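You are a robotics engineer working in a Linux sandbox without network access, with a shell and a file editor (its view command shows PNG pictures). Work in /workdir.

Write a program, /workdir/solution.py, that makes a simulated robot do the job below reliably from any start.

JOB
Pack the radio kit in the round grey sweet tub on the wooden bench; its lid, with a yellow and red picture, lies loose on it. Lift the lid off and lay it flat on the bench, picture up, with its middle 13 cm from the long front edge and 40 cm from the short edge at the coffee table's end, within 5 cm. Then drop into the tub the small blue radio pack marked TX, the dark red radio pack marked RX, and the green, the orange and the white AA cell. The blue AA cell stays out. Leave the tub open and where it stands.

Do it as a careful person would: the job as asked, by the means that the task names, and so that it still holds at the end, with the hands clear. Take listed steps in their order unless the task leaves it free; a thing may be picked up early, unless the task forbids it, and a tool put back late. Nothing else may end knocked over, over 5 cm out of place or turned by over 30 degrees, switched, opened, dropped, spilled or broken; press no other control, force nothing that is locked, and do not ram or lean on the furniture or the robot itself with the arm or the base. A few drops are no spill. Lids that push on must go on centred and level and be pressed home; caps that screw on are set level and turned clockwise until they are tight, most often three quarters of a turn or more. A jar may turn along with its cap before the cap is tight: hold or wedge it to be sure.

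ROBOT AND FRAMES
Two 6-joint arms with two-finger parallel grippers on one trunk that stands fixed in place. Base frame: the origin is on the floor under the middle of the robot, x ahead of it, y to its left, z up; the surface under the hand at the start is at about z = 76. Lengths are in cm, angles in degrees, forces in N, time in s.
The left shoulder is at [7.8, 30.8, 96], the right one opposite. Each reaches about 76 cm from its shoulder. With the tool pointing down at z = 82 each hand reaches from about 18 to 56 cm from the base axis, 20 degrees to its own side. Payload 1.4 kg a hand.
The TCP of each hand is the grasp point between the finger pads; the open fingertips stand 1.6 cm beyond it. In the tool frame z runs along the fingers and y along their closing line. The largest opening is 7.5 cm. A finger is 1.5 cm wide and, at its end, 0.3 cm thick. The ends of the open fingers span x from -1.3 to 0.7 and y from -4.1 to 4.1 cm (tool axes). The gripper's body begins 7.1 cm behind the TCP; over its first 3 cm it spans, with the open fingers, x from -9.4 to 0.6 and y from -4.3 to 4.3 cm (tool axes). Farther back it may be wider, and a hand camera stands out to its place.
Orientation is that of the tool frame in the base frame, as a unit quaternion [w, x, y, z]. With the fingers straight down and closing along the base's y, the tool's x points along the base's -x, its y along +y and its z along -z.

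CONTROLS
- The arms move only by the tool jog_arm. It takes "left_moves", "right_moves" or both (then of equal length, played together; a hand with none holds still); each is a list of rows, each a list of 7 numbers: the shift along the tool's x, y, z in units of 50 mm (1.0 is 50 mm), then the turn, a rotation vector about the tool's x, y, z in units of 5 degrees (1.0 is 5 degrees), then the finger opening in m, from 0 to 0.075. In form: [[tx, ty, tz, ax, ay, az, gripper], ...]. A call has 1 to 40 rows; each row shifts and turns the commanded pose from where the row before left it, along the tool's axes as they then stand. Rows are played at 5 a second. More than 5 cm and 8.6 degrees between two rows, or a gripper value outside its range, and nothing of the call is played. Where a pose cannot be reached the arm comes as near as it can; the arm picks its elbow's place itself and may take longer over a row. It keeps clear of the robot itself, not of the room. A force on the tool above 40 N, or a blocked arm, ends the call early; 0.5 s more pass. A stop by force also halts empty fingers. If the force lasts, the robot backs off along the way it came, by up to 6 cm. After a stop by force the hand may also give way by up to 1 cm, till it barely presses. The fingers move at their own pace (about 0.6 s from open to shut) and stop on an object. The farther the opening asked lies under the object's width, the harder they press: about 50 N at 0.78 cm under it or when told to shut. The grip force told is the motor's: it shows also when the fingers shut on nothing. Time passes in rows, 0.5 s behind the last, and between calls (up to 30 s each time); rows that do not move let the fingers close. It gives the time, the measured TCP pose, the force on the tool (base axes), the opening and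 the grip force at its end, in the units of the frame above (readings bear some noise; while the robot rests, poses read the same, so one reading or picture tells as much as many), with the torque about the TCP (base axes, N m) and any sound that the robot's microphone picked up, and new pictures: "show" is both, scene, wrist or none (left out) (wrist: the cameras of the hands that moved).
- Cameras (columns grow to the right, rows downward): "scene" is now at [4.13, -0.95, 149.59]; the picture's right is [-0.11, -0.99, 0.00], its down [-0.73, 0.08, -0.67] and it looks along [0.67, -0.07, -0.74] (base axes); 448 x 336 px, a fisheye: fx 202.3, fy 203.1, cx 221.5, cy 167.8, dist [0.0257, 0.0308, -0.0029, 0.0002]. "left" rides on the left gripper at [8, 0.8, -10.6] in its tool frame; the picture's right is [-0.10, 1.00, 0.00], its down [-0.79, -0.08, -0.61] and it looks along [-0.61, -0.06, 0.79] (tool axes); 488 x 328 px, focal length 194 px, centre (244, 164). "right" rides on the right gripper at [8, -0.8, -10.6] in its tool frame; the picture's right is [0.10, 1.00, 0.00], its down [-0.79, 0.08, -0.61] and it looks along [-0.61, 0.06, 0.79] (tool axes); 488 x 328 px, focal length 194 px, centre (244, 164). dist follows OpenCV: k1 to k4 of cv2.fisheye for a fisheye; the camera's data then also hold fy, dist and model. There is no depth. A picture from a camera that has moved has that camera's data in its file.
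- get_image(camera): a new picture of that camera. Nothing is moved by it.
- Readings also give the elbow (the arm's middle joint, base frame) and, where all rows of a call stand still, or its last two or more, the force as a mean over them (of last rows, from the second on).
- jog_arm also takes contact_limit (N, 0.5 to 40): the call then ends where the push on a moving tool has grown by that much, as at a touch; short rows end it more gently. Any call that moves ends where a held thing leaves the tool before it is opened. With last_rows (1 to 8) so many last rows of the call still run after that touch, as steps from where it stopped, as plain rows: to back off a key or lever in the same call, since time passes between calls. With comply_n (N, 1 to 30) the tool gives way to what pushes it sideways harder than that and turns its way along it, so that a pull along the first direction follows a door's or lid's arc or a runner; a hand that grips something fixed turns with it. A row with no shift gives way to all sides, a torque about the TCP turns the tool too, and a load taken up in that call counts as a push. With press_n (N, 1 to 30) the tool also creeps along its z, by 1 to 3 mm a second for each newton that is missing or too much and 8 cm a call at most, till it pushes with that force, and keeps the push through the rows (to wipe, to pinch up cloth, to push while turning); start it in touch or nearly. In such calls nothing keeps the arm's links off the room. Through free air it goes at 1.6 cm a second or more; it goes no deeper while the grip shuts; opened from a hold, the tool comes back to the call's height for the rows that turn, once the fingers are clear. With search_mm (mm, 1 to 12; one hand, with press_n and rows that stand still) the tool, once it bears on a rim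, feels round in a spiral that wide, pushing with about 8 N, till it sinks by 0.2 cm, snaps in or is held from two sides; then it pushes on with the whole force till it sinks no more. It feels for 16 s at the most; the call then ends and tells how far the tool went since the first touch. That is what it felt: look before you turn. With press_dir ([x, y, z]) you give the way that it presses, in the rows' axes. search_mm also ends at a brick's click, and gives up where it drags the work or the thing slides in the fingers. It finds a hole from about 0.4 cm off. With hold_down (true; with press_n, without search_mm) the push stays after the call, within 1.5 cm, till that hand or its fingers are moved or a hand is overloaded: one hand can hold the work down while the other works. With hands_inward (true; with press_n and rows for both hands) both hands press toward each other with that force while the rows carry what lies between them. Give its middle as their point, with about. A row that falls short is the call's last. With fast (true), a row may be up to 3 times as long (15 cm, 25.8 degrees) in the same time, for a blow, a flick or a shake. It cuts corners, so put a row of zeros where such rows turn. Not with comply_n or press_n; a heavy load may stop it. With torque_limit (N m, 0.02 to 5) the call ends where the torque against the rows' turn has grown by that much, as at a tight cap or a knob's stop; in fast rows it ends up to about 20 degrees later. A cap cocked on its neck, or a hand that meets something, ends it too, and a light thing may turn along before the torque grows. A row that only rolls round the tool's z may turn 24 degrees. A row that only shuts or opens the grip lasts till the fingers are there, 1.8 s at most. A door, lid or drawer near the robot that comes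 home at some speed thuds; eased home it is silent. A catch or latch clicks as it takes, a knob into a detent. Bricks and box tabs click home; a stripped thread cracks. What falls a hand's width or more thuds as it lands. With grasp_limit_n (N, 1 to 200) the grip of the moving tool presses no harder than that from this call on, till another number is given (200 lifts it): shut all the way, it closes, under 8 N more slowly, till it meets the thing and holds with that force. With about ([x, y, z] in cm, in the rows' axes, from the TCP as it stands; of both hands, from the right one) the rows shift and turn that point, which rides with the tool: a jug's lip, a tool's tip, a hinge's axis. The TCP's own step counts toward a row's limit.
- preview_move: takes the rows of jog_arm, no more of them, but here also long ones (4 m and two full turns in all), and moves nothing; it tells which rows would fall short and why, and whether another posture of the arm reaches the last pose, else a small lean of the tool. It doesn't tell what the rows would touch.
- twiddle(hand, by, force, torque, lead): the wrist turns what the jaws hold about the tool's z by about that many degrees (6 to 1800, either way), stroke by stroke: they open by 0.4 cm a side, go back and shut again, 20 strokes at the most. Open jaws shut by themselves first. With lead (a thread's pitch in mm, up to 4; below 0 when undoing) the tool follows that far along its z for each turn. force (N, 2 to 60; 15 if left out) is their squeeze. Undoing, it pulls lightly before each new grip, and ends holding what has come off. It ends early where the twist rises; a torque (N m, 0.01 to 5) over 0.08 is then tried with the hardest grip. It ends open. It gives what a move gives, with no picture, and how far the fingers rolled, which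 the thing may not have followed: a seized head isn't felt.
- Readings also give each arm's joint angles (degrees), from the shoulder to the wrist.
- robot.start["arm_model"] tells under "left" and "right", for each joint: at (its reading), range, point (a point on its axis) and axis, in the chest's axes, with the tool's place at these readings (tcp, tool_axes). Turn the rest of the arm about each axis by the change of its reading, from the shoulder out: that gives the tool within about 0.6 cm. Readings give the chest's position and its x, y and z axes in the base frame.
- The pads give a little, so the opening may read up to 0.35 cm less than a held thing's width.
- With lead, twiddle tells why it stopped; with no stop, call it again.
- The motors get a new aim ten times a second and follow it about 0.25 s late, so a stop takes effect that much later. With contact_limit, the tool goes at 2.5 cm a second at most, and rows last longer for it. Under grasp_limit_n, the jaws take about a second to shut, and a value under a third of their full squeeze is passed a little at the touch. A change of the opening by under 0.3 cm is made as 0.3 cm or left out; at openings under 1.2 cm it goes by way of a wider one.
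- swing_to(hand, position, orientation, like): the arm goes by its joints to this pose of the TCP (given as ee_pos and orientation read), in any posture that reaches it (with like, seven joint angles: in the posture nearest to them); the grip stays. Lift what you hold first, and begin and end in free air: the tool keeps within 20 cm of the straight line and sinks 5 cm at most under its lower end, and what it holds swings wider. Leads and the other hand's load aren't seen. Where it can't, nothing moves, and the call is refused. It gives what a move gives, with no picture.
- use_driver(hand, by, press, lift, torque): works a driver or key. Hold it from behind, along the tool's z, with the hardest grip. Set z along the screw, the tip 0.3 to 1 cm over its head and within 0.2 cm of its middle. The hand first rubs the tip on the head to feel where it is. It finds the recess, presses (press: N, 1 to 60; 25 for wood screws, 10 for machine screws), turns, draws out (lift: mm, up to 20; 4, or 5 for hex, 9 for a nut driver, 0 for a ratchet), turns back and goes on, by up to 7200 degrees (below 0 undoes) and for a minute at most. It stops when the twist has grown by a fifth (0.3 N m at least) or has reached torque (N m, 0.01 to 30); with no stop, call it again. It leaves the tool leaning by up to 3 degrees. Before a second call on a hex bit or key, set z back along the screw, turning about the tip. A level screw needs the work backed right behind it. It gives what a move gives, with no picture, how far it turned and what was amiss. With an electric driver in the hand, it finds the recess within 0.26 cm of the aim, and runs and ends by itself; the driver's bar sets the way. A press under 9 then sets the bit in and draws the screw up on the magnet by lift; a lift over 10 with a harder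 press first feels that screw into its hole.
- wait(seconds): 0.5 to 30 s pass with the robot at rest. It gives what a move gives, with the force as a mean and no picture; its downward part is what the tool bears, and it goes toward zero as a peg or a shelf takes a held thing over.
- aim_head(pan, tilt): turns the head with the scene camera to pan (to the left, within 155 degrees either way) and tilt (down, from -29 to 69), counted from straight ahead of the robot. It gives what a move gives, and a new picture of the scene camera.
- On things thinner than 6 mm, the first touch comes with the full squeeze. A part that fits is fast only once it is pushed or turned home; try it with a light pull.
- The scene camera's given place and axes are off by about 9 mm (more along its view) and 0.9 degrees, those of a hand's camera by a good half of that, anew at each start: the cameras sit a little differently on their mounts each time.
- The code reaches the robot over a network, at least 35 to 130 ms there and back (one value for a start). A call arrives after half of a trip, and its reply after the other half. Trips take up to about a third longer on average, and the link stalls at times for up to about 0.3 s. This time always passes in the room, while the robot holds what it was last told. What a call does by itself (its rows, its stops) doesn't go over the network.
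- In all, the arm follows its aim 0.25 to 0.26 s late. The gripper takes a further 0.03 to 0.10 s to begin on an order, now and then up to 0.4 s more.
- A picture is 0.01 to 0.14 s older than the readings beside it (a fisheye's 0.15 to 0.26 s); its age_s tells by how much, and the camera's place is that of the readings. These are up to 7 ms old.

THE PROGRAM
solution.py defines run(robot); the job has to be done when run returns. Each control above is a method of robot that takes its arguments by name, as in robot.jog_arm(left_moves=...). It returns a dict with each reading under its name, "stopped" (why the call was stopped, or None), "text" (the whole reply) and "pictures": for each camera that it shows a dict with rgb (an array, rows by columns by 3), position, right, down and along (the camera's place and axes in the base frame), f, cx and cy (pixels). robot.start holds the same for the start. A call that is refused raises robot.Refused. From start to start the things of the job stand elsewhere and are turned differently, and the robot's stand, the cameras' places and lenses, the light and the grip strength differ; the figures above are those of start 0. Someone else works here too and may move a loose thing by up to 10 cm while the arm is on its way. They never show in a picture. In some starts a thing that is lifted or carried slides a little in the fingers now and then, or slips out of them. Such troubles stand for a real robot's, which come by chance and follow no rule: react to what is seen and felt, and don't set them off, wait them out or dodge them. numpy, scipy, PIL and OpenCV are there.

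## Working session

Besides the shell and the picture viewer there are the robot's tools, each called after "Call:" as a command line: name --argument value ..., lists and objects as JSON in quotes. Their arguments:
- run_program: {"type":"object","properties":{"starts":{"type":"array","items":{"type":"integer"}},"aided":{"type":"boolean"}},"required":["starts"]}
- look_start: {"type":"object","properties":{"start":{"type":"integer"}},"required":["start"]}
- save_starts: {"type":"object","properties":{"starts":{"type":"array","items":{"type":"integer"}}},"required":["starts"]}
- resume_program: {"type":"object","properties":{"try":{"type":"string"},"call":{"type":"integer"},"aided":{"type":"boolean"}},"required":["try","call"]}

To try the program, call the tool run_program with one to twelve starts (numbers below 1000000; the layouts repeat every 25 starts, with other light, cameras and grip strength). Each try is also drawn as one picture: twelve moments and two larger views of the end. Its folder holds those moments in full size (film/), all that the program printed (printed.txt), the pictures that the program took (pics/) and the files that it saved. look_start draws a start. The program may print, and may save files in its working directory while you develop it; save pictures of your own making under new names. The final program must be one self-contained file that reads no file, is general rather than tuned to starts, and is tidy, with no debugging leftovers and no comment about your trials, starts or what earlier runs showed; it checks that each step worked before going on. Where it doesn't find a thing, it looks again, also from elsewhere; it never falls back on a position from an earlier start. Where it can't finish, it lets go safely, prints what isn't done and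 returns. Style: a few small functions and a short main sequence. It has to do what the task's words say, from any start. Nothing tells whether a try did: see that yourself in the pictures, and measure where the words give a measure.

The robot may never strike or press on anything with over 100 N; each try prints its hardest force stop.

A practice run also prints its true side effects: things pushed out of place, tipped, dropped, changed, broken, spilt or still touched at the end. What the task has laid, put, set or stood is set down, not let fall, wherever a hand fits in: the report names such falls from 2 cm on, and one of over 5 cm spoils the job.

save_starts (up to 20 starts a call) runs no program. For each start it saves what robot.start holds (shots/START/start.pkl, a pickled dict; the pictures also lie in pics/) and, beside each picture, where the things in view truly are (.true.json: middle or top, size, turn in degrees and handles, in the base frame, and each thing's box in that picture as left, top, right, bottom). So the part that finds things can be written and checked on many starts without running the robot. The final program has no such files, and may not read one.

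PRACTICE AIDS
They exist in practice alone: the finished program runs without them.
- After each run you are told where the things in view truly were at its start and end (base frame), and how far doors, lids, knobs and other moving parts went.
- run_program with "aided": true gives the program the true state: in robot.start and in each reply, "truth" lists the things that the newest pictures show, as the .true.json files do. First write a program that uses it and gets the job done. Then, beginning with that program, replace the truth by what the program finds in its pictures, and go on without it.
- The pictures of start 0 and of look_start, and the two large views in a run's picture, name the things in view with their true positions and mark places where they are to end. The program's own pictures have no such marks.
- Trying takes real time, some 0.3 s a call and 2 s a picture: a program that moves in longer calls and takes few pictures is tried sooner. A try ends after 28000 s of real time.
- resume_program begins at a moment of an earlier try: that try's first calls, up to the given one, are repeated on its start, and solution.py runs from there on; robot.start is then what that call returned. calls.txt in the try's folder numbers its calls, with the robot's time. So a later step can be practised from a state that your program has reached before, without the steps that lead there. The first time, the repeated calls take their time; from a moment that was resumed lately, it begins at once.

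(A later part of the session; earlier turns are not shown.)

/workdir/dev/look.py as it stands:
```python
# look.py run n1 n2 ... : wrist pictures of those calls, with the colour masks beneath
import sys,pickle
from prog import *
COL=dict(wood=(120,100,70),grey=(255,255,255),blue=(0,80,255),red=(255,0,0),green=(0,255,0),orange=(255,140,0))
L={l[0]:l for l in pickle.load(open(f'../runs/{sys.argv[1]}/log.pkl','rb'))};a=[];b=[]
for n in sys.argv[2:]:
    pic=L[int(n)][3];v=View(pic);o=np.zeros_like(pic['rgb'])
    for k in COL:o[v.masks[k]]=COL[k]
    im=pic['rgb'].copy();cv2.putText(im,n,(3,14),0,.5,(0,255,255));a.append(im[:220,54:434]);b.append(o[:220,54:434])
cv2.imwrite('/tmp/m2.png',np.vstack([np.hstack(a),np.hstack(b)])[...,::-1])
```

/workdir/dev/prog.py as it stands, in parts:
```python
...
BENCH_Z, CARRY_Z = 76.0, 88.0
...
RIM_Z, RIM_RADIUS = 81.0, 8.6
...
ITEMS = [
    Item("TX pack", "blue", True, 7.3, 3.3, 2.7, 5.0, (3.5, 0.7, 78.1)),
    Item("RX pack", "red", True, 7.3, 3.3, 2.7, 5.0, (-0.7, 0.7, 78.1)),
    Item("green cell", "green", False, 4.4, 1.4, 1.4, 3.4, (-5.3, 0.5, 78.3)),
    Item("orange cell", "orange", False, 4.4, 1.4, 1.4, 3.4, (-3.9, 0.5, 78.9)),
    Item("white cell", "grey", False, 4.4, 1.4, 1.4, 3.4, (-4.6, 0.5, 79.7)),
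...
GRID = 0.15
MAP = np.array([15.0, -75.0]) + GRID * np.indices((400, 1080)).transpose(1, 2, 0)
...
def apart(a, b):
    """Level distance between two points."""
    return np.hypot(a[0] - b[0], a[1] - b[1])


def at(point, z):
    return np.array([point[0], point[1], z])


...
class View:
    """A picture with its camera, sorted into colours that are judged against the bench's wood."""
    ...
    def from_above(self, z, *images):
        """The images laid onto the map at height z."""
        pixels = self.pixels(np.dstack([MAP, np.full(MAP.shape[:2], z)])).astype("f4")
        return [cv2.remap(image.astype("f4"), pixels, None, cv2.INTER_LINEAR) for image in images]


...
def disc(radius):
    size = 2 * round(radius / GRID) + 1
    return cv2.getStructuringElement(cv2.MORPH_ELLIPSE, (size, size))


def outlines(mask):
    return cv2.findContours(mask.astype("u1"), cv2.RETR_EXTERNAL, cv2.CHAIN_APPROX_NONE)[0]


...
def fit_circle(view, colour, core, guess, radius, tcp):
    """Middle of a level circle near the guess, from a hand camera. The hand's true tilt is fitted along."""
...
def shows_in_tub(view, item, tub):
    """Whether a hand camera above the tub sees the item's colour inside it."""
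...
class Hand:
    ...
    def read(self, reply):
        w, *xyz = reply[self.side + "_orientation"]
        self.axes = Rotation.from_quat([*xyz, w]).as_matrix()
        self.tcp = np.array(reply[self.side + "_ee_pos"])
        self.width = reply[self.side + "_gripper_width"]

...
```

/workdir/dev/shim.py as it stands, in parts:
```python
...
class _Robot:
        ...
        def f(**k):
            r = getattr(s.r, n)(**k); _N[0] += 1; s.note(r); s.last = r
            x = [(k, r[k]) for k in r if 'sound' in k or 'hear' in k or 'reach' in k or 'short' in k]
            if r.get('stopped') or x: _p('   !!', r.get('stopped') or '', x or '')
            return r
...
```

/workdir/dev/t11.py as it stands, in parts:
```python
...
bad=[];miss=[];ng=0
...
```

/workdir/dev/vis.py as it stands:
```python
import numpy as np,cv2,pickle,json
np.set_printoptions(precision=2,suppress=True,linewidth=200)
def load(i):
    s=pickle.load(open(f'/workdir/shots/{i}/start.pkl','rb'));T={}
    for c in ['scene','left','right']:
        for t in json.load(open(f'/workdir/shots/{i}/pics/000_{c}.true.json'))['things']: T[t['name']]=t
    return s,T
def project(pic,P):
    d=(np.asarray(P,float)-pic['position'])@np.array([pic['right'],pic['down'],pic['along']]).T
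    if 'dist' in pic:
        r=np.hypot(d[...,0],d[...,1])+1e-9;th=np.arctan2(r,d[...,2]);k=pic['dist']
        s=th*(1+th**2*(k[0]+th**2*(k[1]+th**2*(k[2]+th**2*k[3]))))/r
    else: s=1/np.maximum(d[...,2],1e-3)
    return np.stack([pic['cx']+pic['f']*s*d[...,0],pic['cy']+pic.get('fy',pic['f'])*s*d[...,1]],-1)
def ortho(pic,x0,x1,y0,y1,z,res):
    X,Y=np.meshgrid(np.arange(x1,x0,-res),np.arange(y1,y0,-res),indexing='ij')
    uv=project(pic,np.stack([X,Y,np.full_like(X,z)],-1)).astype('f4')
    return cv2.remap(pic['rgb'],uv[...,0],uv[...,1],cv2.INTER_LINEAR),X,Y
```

```bash
cd /workdir/dev; sed -n '/===== RX/,/packed/p' ../runs/014_start58/trace.txt | cut -c1-150 | sed -n '12,26p;36,50p'; sed -n '/===== or/,/packed/p' ../runs/014_start52/trace.txt | cut -c1-150 | sed -n '8,18p'; grep -A3 -B3 "out of reach" ../runs/014_start60/trace.txt | cut -c1-400; python look.py 014_start57 61 73 79
```

```text
 65   mv grasp x2 [ 46.92 -17.15  78.46] err [0.14 0.04 0.02] w 4.96 F [-4.4, -1.5, 1.1] 
 66   mv grasp x1 [ 47.02 -17.14  78.47] err [0.1  0.01 0.01] w 3.26 F [-5.2, -1.4, 1.3] 
 68   mv rise x2 [ 46.97 -17.11  87.95] err [-0.05  0.03 -0.05] w 3.26 F [0.0, 0.3, -2.3] 
 68 grasp True | true [48.5, -16.8, 86.7] 2 t90
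 69    !! stopped in row 7 (right hand): the held thing left the tool; the commanded pose is now the measured one 
 70   mv look x2 [45.   -2.41 89.47] err [ 0.18 -0.01  0.47] w 0.0 F [-2.4, -1.4, 0.0] 
 71 fit_circle [47.54 -0.5  80.93] | true [47.5, -0.3, 78.5] -1 t0
 73   mv put_in x2 [47.22 -1.5  85.01] err [0.19 0.21 0.01] w 0.0 F [-0.2, 0.5, 1.9] 
 75   mv rise x2 [47.28 -1.44 87.91] err [ 0.06  0.06 -0.09] w 0.0 F [0.4, 1.1, -1.4] 
 75 put_in False
 76   mv locate x1 [ 41.86 -12.03  94.21] err [-0.14 -0.03  0.21] w 0.0 F [-0.8, -0.7, -1.7] 
 77 find_item [] | true [47.8, -3.3, 77.8] 16 t87
 78   mv locate x1 [ 31.9  -43.95  95.17] err [-0.1   0.05  0.17] w 0.0 F [-3.8, 2.3, -1.4] 
 79 find_item [] | true [47.8, -3.3, 77.8] 16 t87
 80   mv locate x1 [29.97 -6.01 94.37] err [-0.03 -0.01  0.37] w 0.0 F [1.9, 2.5, 0.5] 
 90   mv look x1 [44.18 -2.69 88.38] err [-0.08  0.1  -0.62] w 0.0 F [3.7, 3.0, -0.1] 
 91 fit_circle [47.51 -0.54 80.98] | true [47.5, -0.3, 78.5] -1 t0
 91 shows_in_tub True | true [47.8, -3.3, 77.8] 16 t87
 91 packed True | true [47.8, -3.3, 77.8] 16 t87
109   mv close_in x1 [ 48.69 -30.83  80.49] err [-0.03 -0.09  0.03] w 3.38 F [-6.9, 0.0, 0.1] 
110 find_item [(([ 50.24, -31.16]), -6)] | true [51.2, -31.1, 76.7] -2 t0
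111   mv grasp x1 [ 50.04 -30.97  78.35] err [0.35 0.13 0.11] w 3.38 F [0.0, -0.4, 0.7] 
112   mv grasp x1 [ 50.01 -31.11  77.64] err [0.02 0.03 0.25] w 2.21 F [-1.4, 0.5, 1.6] 
113   mv grasp x1 [ 50.02 -31.07  77.64] err [0.01 0.04 0.  ] w 1.3 F [0.6, 0.0, 2.2] 
114    !! stopped in row 7 (right hand): the held thing left the tool; the commanded pose is now the measured one 
115   mv rise x2 [ 49.85 -31.08  87.4 ] err [-0.17 -0.01 -0.6 ] w 0.0 F [7.4, -0.4, -0.6] 
115 grasp False | true [48.7, -31.3, 76.7] -1 t36
116   mv locate x1 [ 43.94 -30.19  94.59] err [-0.06 -0.19  0.59] w 0.0 F [-8.4, -1.3, -3.0] 
117 find_item [(([ 47.37, -30.46]), -4)] | true [48.7, -31.3, 76.7] -1 t36
118   mv close_in x1 [ 43.42 -29.95  87.58] err [ 0.14  0.2  -0.4 ] w 3.41 F [3.8, -0.5, 0.3] 
 18   mv lay_lid x1 [34.13 22.68 93.63] err [0.12 0.28 1.37] w 0.4 F [-1.1, -6.4, 0.8] 
 19   mv lay_lid x1 [34.09 22.44 88.1 ] err [0.08 0.04 0.34] w 0.4 F [-1.0, -1.6, 2.0] 
 20   mv lay_lid x1 [34.18 22.9  85.7 ] err [0.17 0.5  1.44] w 0.4 F [-2.0, -3.4, 2.7] 
 21    !!  [('right hand out of reach, approached as far as the arm can', "row 1 (row 1: the arm can't take that pose from this posture; short by 0.0 cm and 3.0 degrees)")]
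 22   mv lay_lid x2 [34.04 22.6  84.37] err [-0.14 -0.3  -1.33] w 2.48 F [-0.6, -0.3, 1.8] 
 23   mv lay_lid x1 [33.45 22.02 80.56] err [-0.13  0.06  0.33] w 3.46 F [-2.5, -4.2, 1.7] 
 25   mv lay_lid x2 [30.76 19.12 80.48] err [ 0.01 -0.01 -0.05] w 3.46 F [2.7, 5.5, -0.4] 
```

View /tmp/m2.png

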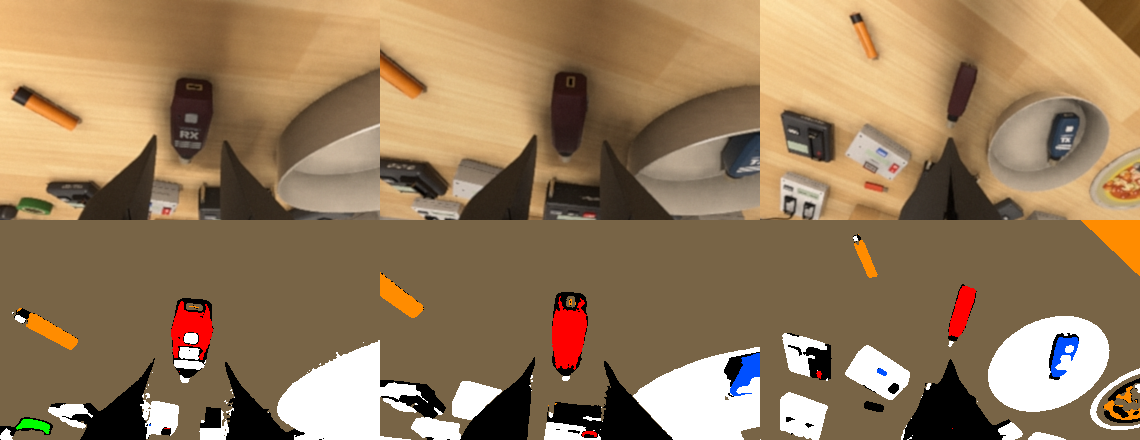

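```bash
cd /workdir/dev; cp prog.py prog_v1.py; cat t11.py; cat > t15.py <<'E'
# shows_in_tub: false and missed sightings over all logged tub views
import sys,glob,pickle
from prog import *
N=['radio transmitter','radio receiver','green AA cell','orange AA cell','white AA cell']
from collections import Counter
C=Counter();bad=[]
for d in sorted(glob.glob('../runs/01[0234]*')):
    L=pickle.load(open(d+'/log.pkl','rb'))
    for n,fn,cur,pic,tcp,axes,T in L:
        if fn!='look':continue
        t=np.array(T['sweet tub']['centre'])
        if any(k in T and T[k]['centre'][2]>83 for k in N):continue
        v=View(pic);m=fit_circle(v,'grey','grey',at(t,RIM_Z),RIM_RADIUS,tcp)
        C['fit',m is not None]+=1
        if m is None: continue
        for it,k in zip(ITEMS,N):
            tr=k in T and apart(T[k]['centre'],t)<8;s=bool(shows_in_tub(v,it,m));C[it.colour,bool(tr),s]+=1
            if tr!=s:bad.append((d[-11:],n,it.colour,s))
print(sorted(C.items(),key=str));print(bad[:40])
E
python t15.py
```

```text
import pickle,sys,glob
src=open('prog.py').read().replace("found.append((misfit - on_wood,","FEAT[tuple(middle)]=[misfit,on_wood,length,width]+([shade[(inside|around)&(light>0)].min(),np.percentile(shade[inside],75)] if not item.is_pack else [0,0]);found.append((misfit - on_wood,");FEAT={};exec(src);G=[[] for _ in range(5)]
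from lib import pose
from vis import load,ortho
np.set_printoptions(precision=2,suppress=True,linewidth=200)
N=['radio transmitter','radio receiver','green AA cell','orange AA cell','white AA cell']
def views():
    for f in [3,5,7,12,14]:
        L=pickle.load(open(f'../runs/008_start{f}/log.pkl','rb'));k=-1
        r=L[1][1];p,R=pose(r,'right');pic=r['pictures']['right']
        lens=find_lens(pic,np.maximum(pic['rgb'].max(2),L[0][1]['pictures']['right']['rgb'].max(2)).astype('f4'),p,R)
        for tag,r,T in L[2:]:
            if tag=='hov0':k+=1
            if tag in('survey1','survey2','hov0','hov6','hov3'):
                p,R=pose(r,'right');yield f'{f}{tag[-2:]}',{**r['pictures']['right'],'position':p+R@lens},T,(range(5) if k<0 else range(k,5))
    for i in range(20):
        s,T=load(i);yield f's{i}',s['pictures']['right'],T,range(5)
bad=[];miss=[];ng=0
for name,pic,T,js in views():
    v=View(pic);tub=np.array(T['sweet tub']['centre']);lid=T['sweet tub lid']['centre'];front=tub[0]-16
    for j in js:
        if N[j] not in T:continue
        t=T[N[j]];hit=False
        def crop(c):
            im=ortho(pic,c[0]-6,c[0]+5.99,c[1]-6,c[1]+5.99,76+ITEMS[j].height/2,.12)[0].copy();cv2.putText(im,f'{name} {ITEMS[j].colour[:4]}',(1,9),0,.35,(0,255,255));cv2.putText(im,f'{c[0]-front:.0f},{c[1]:.0f}',(1,96),0,.35,(0,255,255));return im
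        for c,line in find_item(v,ITEMS[j]):
            if not(front-5<c[0]<front+37 and c[1]>-60 and apart(c,tub)>7 and apart(c,lid)>11):continue
            if apart(c,t['centre'])<6 and abs(aligned(line,t['yaw']+90)-t['yaw']-90)<25 and not hit:hit=True;ng+=1;G[j].append(FEAT[tuple(c)])
            else:bad.append(crop(c));print(name,ITEMS[j].colour,np.array(FEAT[tuple(c)]))
        u=v.pixels(np.array(t['centre']))
        if not hit and 10<u[0]<478 and 10<u[1]<135:miss.append(crop(t['centre']))
def sheet(a):
    a=a[:60];a=a+[np.zeros_like(bad[0] if bad else miss[0])]*(-len(a)%15 if a else 15);return np.vstack([np.hstack(a[i:i+15]) for i in range(0,len(a),15)])
print('good',ng,'false',len(bad),'missed',len(miss))
cv2.imwrite('/tmp/m2.png',np.vstack([sheet(bad),np.full((10,1500,3),255,'u1'),sheet(miss)])[...,::-1])

for j in range(5):print(ITEMS[j].colour,*[np.percentile(G[j],p,axis=0) for p in(0,5,50,95,100)])
[(('blue', False, False), 33), (('blue', True, True), 159), (('fit', False), 7), (('fit', True), 192), (('green', False, False), 100), (('green', True, False), 6), (('green', True, True), 86), (('grey', False, True), 164), (('grey', True, True), 28), (('orange', False, False), 133), (('orange', True, False), 2), (('orange', True, True), 57), (('red', False, False), 70), (('red', True, True), 122)]
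[('010_start25', 41, 'grey', True), ('010_start25', 62, 'grey', True), ('010_start25', 83, 'grey', True), ('010_start25', 115, 'grey', True), ('010_start26', 36, 'grey', True), ('010_start26', 55, 'grey', True), ('010_start26', 77, 'grey', True), ('010_start26', 101, 'grey', True), ('010_start26', 124, 'grey', True), ('010_start27', 32, 'grey', True), ('010_start27', 52, 'grey', True), ('010_start27', 74, 'grey', True), ('010_start27', 96, 'grey', True), ('010_start27', 119, 'grey', True), ('010_start27', 140, 'green', False), ('010_start28', 31, 'grey', True), ('010_start28', 51, 'grey', True), ('010_start28', 85, 'grey', True), ('010_start28', 108, 'grey', True), ('010_start28', 130, 'grey', True), ('012_start29', 33, 'grey', True), ('012_start29', 52, 'grey', True), ('012_start29', 72, 'grey', True), ('012_start29', 97, 'grey', True), ('012_start29', 120, 'grey', True), ('012_start30', 32, 'grey', True), ('012_start30', 52, 'grey', True), ('012_start30', 82, 'grey', True), ('012_start30', 103, 'grey', True), ('012_start30', 125, 'grey', True), ('012_start31', 33, 'grey', True), ('012_start31', 53, 'grey', True), ('012_start31', 73, 'grey', True), ('012_start31', 95, 'grey', True), ('012_start31', 117, 'grey', True), ('012_start32', 31, 'grey', True), ('012_start32', 51, 'grey', True), ('012_start32', 72, 'grey', True), ('012_start32', 93, 'grey', True), ('012_start32', 117, 'grey', True)]
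```

```bash
cd /workdir/dev; cat > t16.py <<'E'
import sys,glob,pickle
from prog import *
N=['radio transmitter','radio receiver','green AA cell','orange AA cell','white AA cell']
out=[];S=[]
for d in sorted(glob.glob('../runs/01[0234]*')):
    L=pickle.load(open(d+'/log.pkl','rb'))
    for n,fn,cur,pic,tcp,axes,T in L:
        if fn!='look':continue
        t=np.array(T['sweet tub']['centre'])
        if any(k in T and T[k]['centre'][2]>83 for k in N):continue
        v=View(pic);m=fit_circle(v,'grey','grey',at(t,RIM_Z),RIM_RADIUS,tcp)
        S.append(dict(run=d.split('/')[-1],n=n,cur=cur,pic=pic,tcp=tcp,axes=axes,tub=m,T=T,inside=[k in T and apart(T[k]['centre'],t)<8 for k in N]))
pickle.dump(S,open('tubviews.pkl','wb'))
E
python t16.py; python - <<'E'
import pickle,cv2,numpy as np
S=pickle.load(open('/workdir/dev/tubviews.pkl','rb'))
a=[s for s in S if s['inside'][4]][:15];b=[s for s in S if s['inside'][3] and not s['inside'][4]][:5]
ims=[]
for s in a+b:
    im=cv2.resize(s['pic']['rgb'][70:220,140:350],None,fx=1.4,fy=1.4,interpolation=cv2.INTER_CUBIC);cv2.putText(im,s['run'][4:]+(' NOFIT' if s['tub'] is None else ''),(3,14),0,.5,(0,255,255));ims.append(im)
cv2.imwrite('/tmp/m2.png',np.vstack([np.hstack(ims[i:i+5]) for i in range(0,20,5)])[...,::-1])
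E
```

```text
(no output)
```

View /tmp/m2.png

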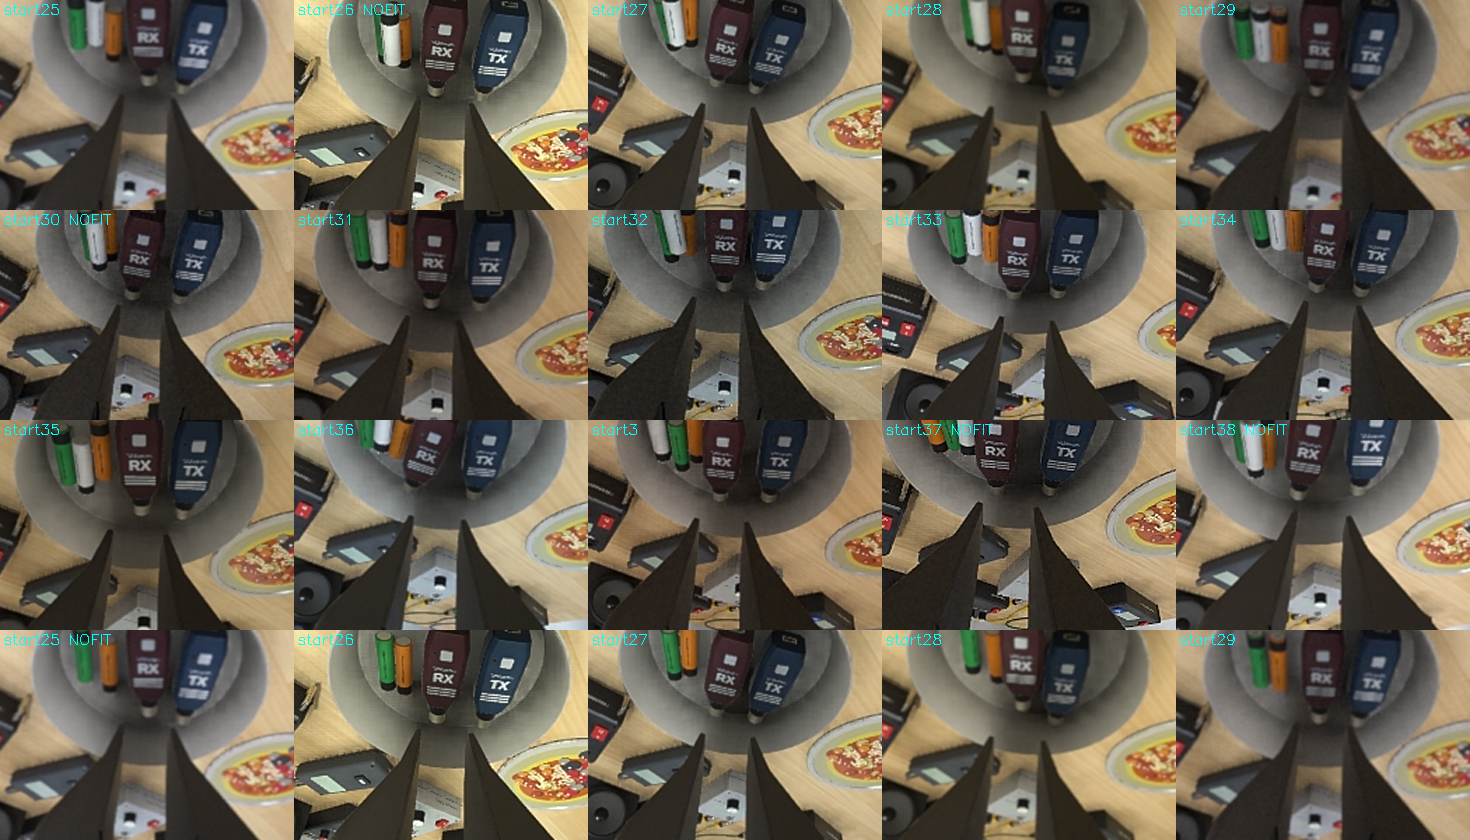

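```bash
cd /workdir/dev; cat > t17.py <<'E'
import pickle
from prog import *
S=pickle.load(open('tubviews.pkl','rb'));last={}
def feat(view,tub,thr,op):
    m=view.masks
    patch,tinted,light=view.from_above(BENCH_Z+1.5,m['grey'],m['blue']|m['red'],view.light)
    inside=np.linalg.norm(MAP-tub[:2],axis=2)<RIM_RADIUS
    ridge=light>thr*cv2.morphologyEx(light,cv2.MORPH_OPEN,disc(1.2))
    packs=cv2.morphologyEx(cv2.morphologyEx((tinted>.5).astype('u1'),cv2.MORPH_OPEN,disc(GRID)),cv2.MORPH_CLOSE,disc(1.0))
    p=cv2.morphologyEx((inside&(patch>.5)&ridge&(packs==0)).astype('u1'),cv2.MORPH_OPEN,disc(op))
    return max([cv2.contourArea(o)*GRID**2 for o in outlines(p)],default=0)
for s in S:
    if s['tub'] is None:s['tub']=last[s['run']]
    last[s['run']]=s['tub'];s['v']=View(s['pic'])
for thr in(1.2,1.35,1.5):
  for op in (.3,.45):
    F=[(round(feat(s['v'],s['tub'],thr,op),1),s['run'][9:],s['n'],s['inside'][4]) for s in S]
    print(thr,op,'pos',[f[:2] for f in sorted(F) if f[3]][:5],'neg',[f[:3] for f in sorted(F)[::-1] if not f[3]][:5])
E
python t17.py
```

```text
1.2 0.3 pos [(5.0, '3'), (5.0, '37'), (5.0, '53'), (5.3, '7'), (5.7, '58')] neg [(13.3, '55', 128), (13.3, '50', 54), (12.9, '55', 75), (12.7, '59', 117), (12.7, '26', 55)]
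1.2 0.45 pos [(4.9, '37'), (4.9, '53'), (5.0, '3'), (5.2, '7'), (5.4, '28')] neg [(13.2, '50', 54), (12.9, '55', 128), (12.3, '55', 75), (12.3, '26', 55), (12.0, '59', 117)]
1.35 0.3 pos [(3.3, '43'), (3.4, '33'), (3.4, '34'), (3.9, '29'), (4.2, '57')] neg [(10.1, '55', 75), (9.4, '55', 128), (9.0, '30', 125), (6.9, '55', 96), (6.9, '33', 98)]
1.35 0.45 pos [(2.5, '29'), (3.1, '33'), (3.2, '43'), (3.4, '34'), (4.1, '25')] neg [(9.9, '55', 75), (8.9, '55', 128), (8.9, '30', 125), (6.8, '55', 96), (6.8, '33', 98)]
1.5 0.3 pos [(1.2, '40'), (2.0, '33'), (2.1, '25'), (2.1, '43'), (2.2, '27')] neg [(5.8, '33', 98), (5.3, '53', 99), (4.0, '30', 125), (3.5, '58', 112), (2.4, '60', 73)]
1.5 0.45 pos [(0.5, '43'), (0.9, '40'), (1.1, '33'), (1.4, '34'), (1.8, '42')] neg [(5.5, '33', 98), (5.1, '53', 99), (2.4, '60', 73), (2.4, '30', 125), (2.1, '60', 119)]
```

```bash
cd /workdir/dev; cat > t17.py <<'E'
import pickle
from prog import *
S=pickle.load(open('tubviews.pkl','rb'));last={}
def feat(view,tub,thr,op,r,show=False):
    m=view.masks
    patch,tinted,light=view.from_above(BENCH_Z+1.5,m['grey'],m['blue']|m['red'],view.light)
    inside=np.linalg.norm(MAP-tub[:2],axis=2)<r
    ridge=light>thr*cv2.morphologyEx(light,cv2.MORPH_OPEN,disc(1.2))
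    packs=cv2.morphologyEx(cv2.morphologyEx((tinted>.5).astype('u1'),cv2.MORPH_OPEN,disc(GRID)),cv2.MORPH_CLOSE,disc(1.0))
    p=cv2.morphologyEx((inside&(patch>.5)&ridge&(packs==0)).astype('u1'),cv2.MORPH_OPEN,disc(op))
    if show:
        im=view.from_above(BENCH_Z+1.5,show['pic']['rgb'])[0].astype('u1');cv2.drawContours(im,outlines(p),-1,(255,0,255));i,j=((tub[:2]-MAP[0,0])/GRID).astype(int)
        return cv2.resize(im[i-75:i+75,j-75:j+75],None,fx=1.5,fy=1.5)
    return max([cv2.contourArea(o)*GRID**2 for o in outlines(p)],default=0)
for s in S:
    if s['tub'] is None:s['tub']=last[s['run']]
    last[s['run']]=s['tub'];s['v']=View(s['pic'])
for thr,op,r in((1.2,.45,7),(1.3,.45,7.5),(1.25,.45,7.5)):
    F=sorted([(round(feat(s['v'],s['tub'],thr,op,r),1),s['run'][9:],s['n'],s['inside'][4],k) for k,s in enumerate(S)])
    P=[f for f in F if f[3]][:6];Q=[f for f in F[::-1] if not f[3]][:12]
    print(thr,op,r,'pos',[f[:2] for f in P],'neg',[f[:3] for f in Q])
ims=[feat(S[f[4]]['v'],S[f[4]]['tub'],thr,op,r,S[f[4]]) for f in P+Q]
cv2.imwrite('/tmp/m2.png',np.vstack([np.hstack(ims[i:i+6]) for i in range(0,18,6)])[...,::-1])
E
python t17.py
```

```text
1.2 0.45 7 pos [(3.5, '29'), (3.8, '33'), (3.9, '43'), (4.2, '34'), (4.5, '25'), (4.7, '27')] neg [(9.8, '58', 71), (9.4, '27', 96), (8.9, '52', 102), (8.3, '41', 53), (8.2, '31', 95), (7.7, '33', 98), (7.6, '38', 56), (7.6, '36', 96), (7.5, '58', 91), (7.5, '50', 54), (7.4, '53', 99), (7.1, '60', 95)]
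1.3 0.45 7.5 pos [(3.4, '29'), (3.4, '33'), (3.4, '43'), (4.0, '34'), (4.3, '40'), (4.3, '52')] neg [(8.6, '50', 54), (7.8, '25', 62), (7.1, '33', 98), (6.6, '53', 99), (6.5, '31', 95), (6.1, '41', 122), (6.0, '42', 74), (6.0, '41', 77), (6.0, '32', 93), (5.9, '41', 99), (5.9, '32', 117), (5.9, '32', 72)]
1.25 0.45 7.5 pos [(3.7, '33'), (3.9, '29'), (3.9, '43'), (4.5, '40'), (4.6, '27'), (4.7, '3')] neg [(10.2, '50', 54), (8.2, '40', 54), (8.2, '25', 62), (7.8, '41', 53), (7.7, '58', 71), (7.6, '27', 96), (7.6, '26', 55), (7.4, '33', 98), (7.4, '31', 95), (7.2, '7', 52), (7.2, '52', 102), (7.1, '41', 99)]
```

View /tmp/m2.png

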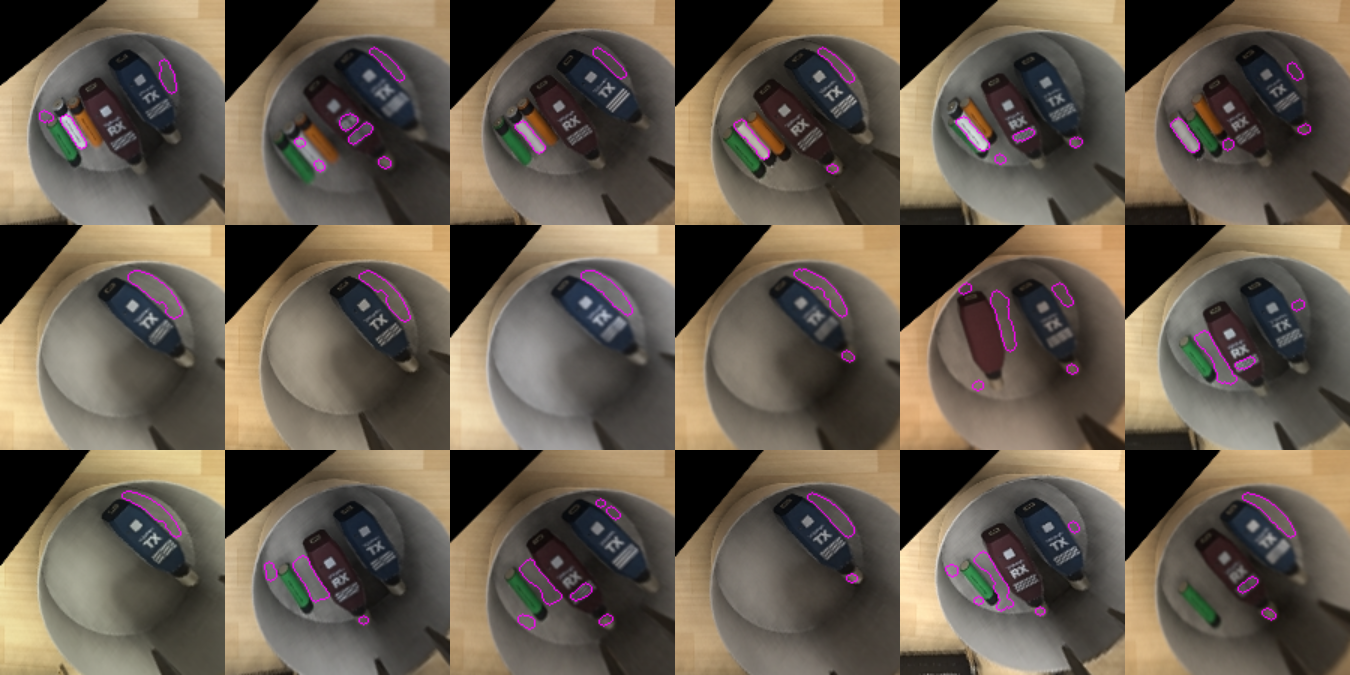

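```bash
cd /workdir/dev; python - <<'E'
s=open('t17.py').read()
s=s.replace("ridge=light>thr*cv2.morphologyEx(light,cv2.MORPH_OPEN,disc(1.2))","grey=(patch>.5)&(np.linalg.norm(MAP-tub[:2],axis=2)<RIM_RADIUS);ridge=light>thr*np.maximum(np.median(light[grey]),cv2.dilate(cv2.erode(light*grey,disc(.9)),disc(rr)))")
s=s.replace("def feat(view,tub,thr,op,r,","def feat(view,tub,thr,op,r,rr,").replace("thr,op,r)","thr,op,r,rr)").replace("thr,op,r,S","thr,op,r,rr,S")
s=s.replace("for thr,op,r in((1.2,.45,7),(1.3,.45,7.5),(1.25,.45,7.5))","for thr,op,r,rr in((1.15,.3,7.5,3),(1.15,.3,7.5,5),(1.3,.3,7.5,3),(1.2,.15,7.5,4),(1.2,.3,7.5,4))").replace("print(thr,op,r,","print(thr,op,r,rr,")
open('t17.py','w').write(s)
E
python t17.py
```

```text
1.15 0.3 7.5 3 pos [(3.6, '37'), (3.8, '3'), (3.8, '52'), (4.0, '33'), (4.0, '36'), (4.1, '43')] neg [(7.6, '32', 117), (5.6, '51', 98), (4.4, '30', 103), (3.3, '41', 99), (3.3, '39', 121), (3.1, '39', 98), (3.0, '41', 122), (3.0, '28', 108), (2.5, '42', 118), (2.4, '31', 95), (2.2, '35', 96), (2.2, '26', 101)]
1.15 0.3 7.5 5 pos [(3.2, '3'), (3.2, '37'), (3.3, '52'), (3.5, '36'), (3.6, '33'), (3.9, '34')] neg [(5.9, '32', 117), (3.4, '30', 103), (3.3, '51', 98), (3.3, '41', 99), (3.0, '41', 122), (1.7, '50', 127), (1.0, '26', 101), (0.9, '56', 119), (0.9, '55', 96), (0.9, '44', 121), (0.9, '44', 95), (0.8, '55', 128)]
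1.3 0.3 7.5 3 pos [(2.8, '50'), (3.0, '52'), (3.0, '57'), (3.3, '3'), (3.4, '37'), (3.6, '33')] neg [(0.2, '60', 73), (0.2, '29', 97), (0, '7', 116), (0, '7', 94), (0, '7', 73), (0, '7', 52), (0, '7', 32), (0, '60', 119), (0, '60', 95), (0, '60', 52), (0, '60', 32), (0, '59', 117)]
1.2 0.15 7.5 4 pos [(3.3, '3'), (3.4, '37'), (3.5, '52'), (3.7, '33'), (3.7, '36'), (3.8, '57')] neg [(3.9, '32', 117), (2.4, '30', 103), (1.9, '51', 98), (1.8, '50', 127), (1.6, '41', 99), (1.3, '41', 122), (1.1, '54', 98), (1.0, '31', 117), (0.9, '56', 119), (0.9, '42', 118), (0.9, '39', 121), (0.9, '35', 119)]
1.2 0.3 7.5 4 pos [(3.2, '3'), (3.2, '37'), (3.3, '52'), (3.6, '33'), (3.6, '36'), (3.7, '57')] neg [(2.1, '30', 103), (1.4, '32', 117), (1.2, '41', 99), (1.1, '51', 98), (0.9, '41', 122), (0.8, '50', 127), (0.6, '39', 121), (0.5, '39', 98), (0.4, '7', 94), (0.4, '60', 95), (0.4, '44', 121), (0.4, '44', 95)]
```

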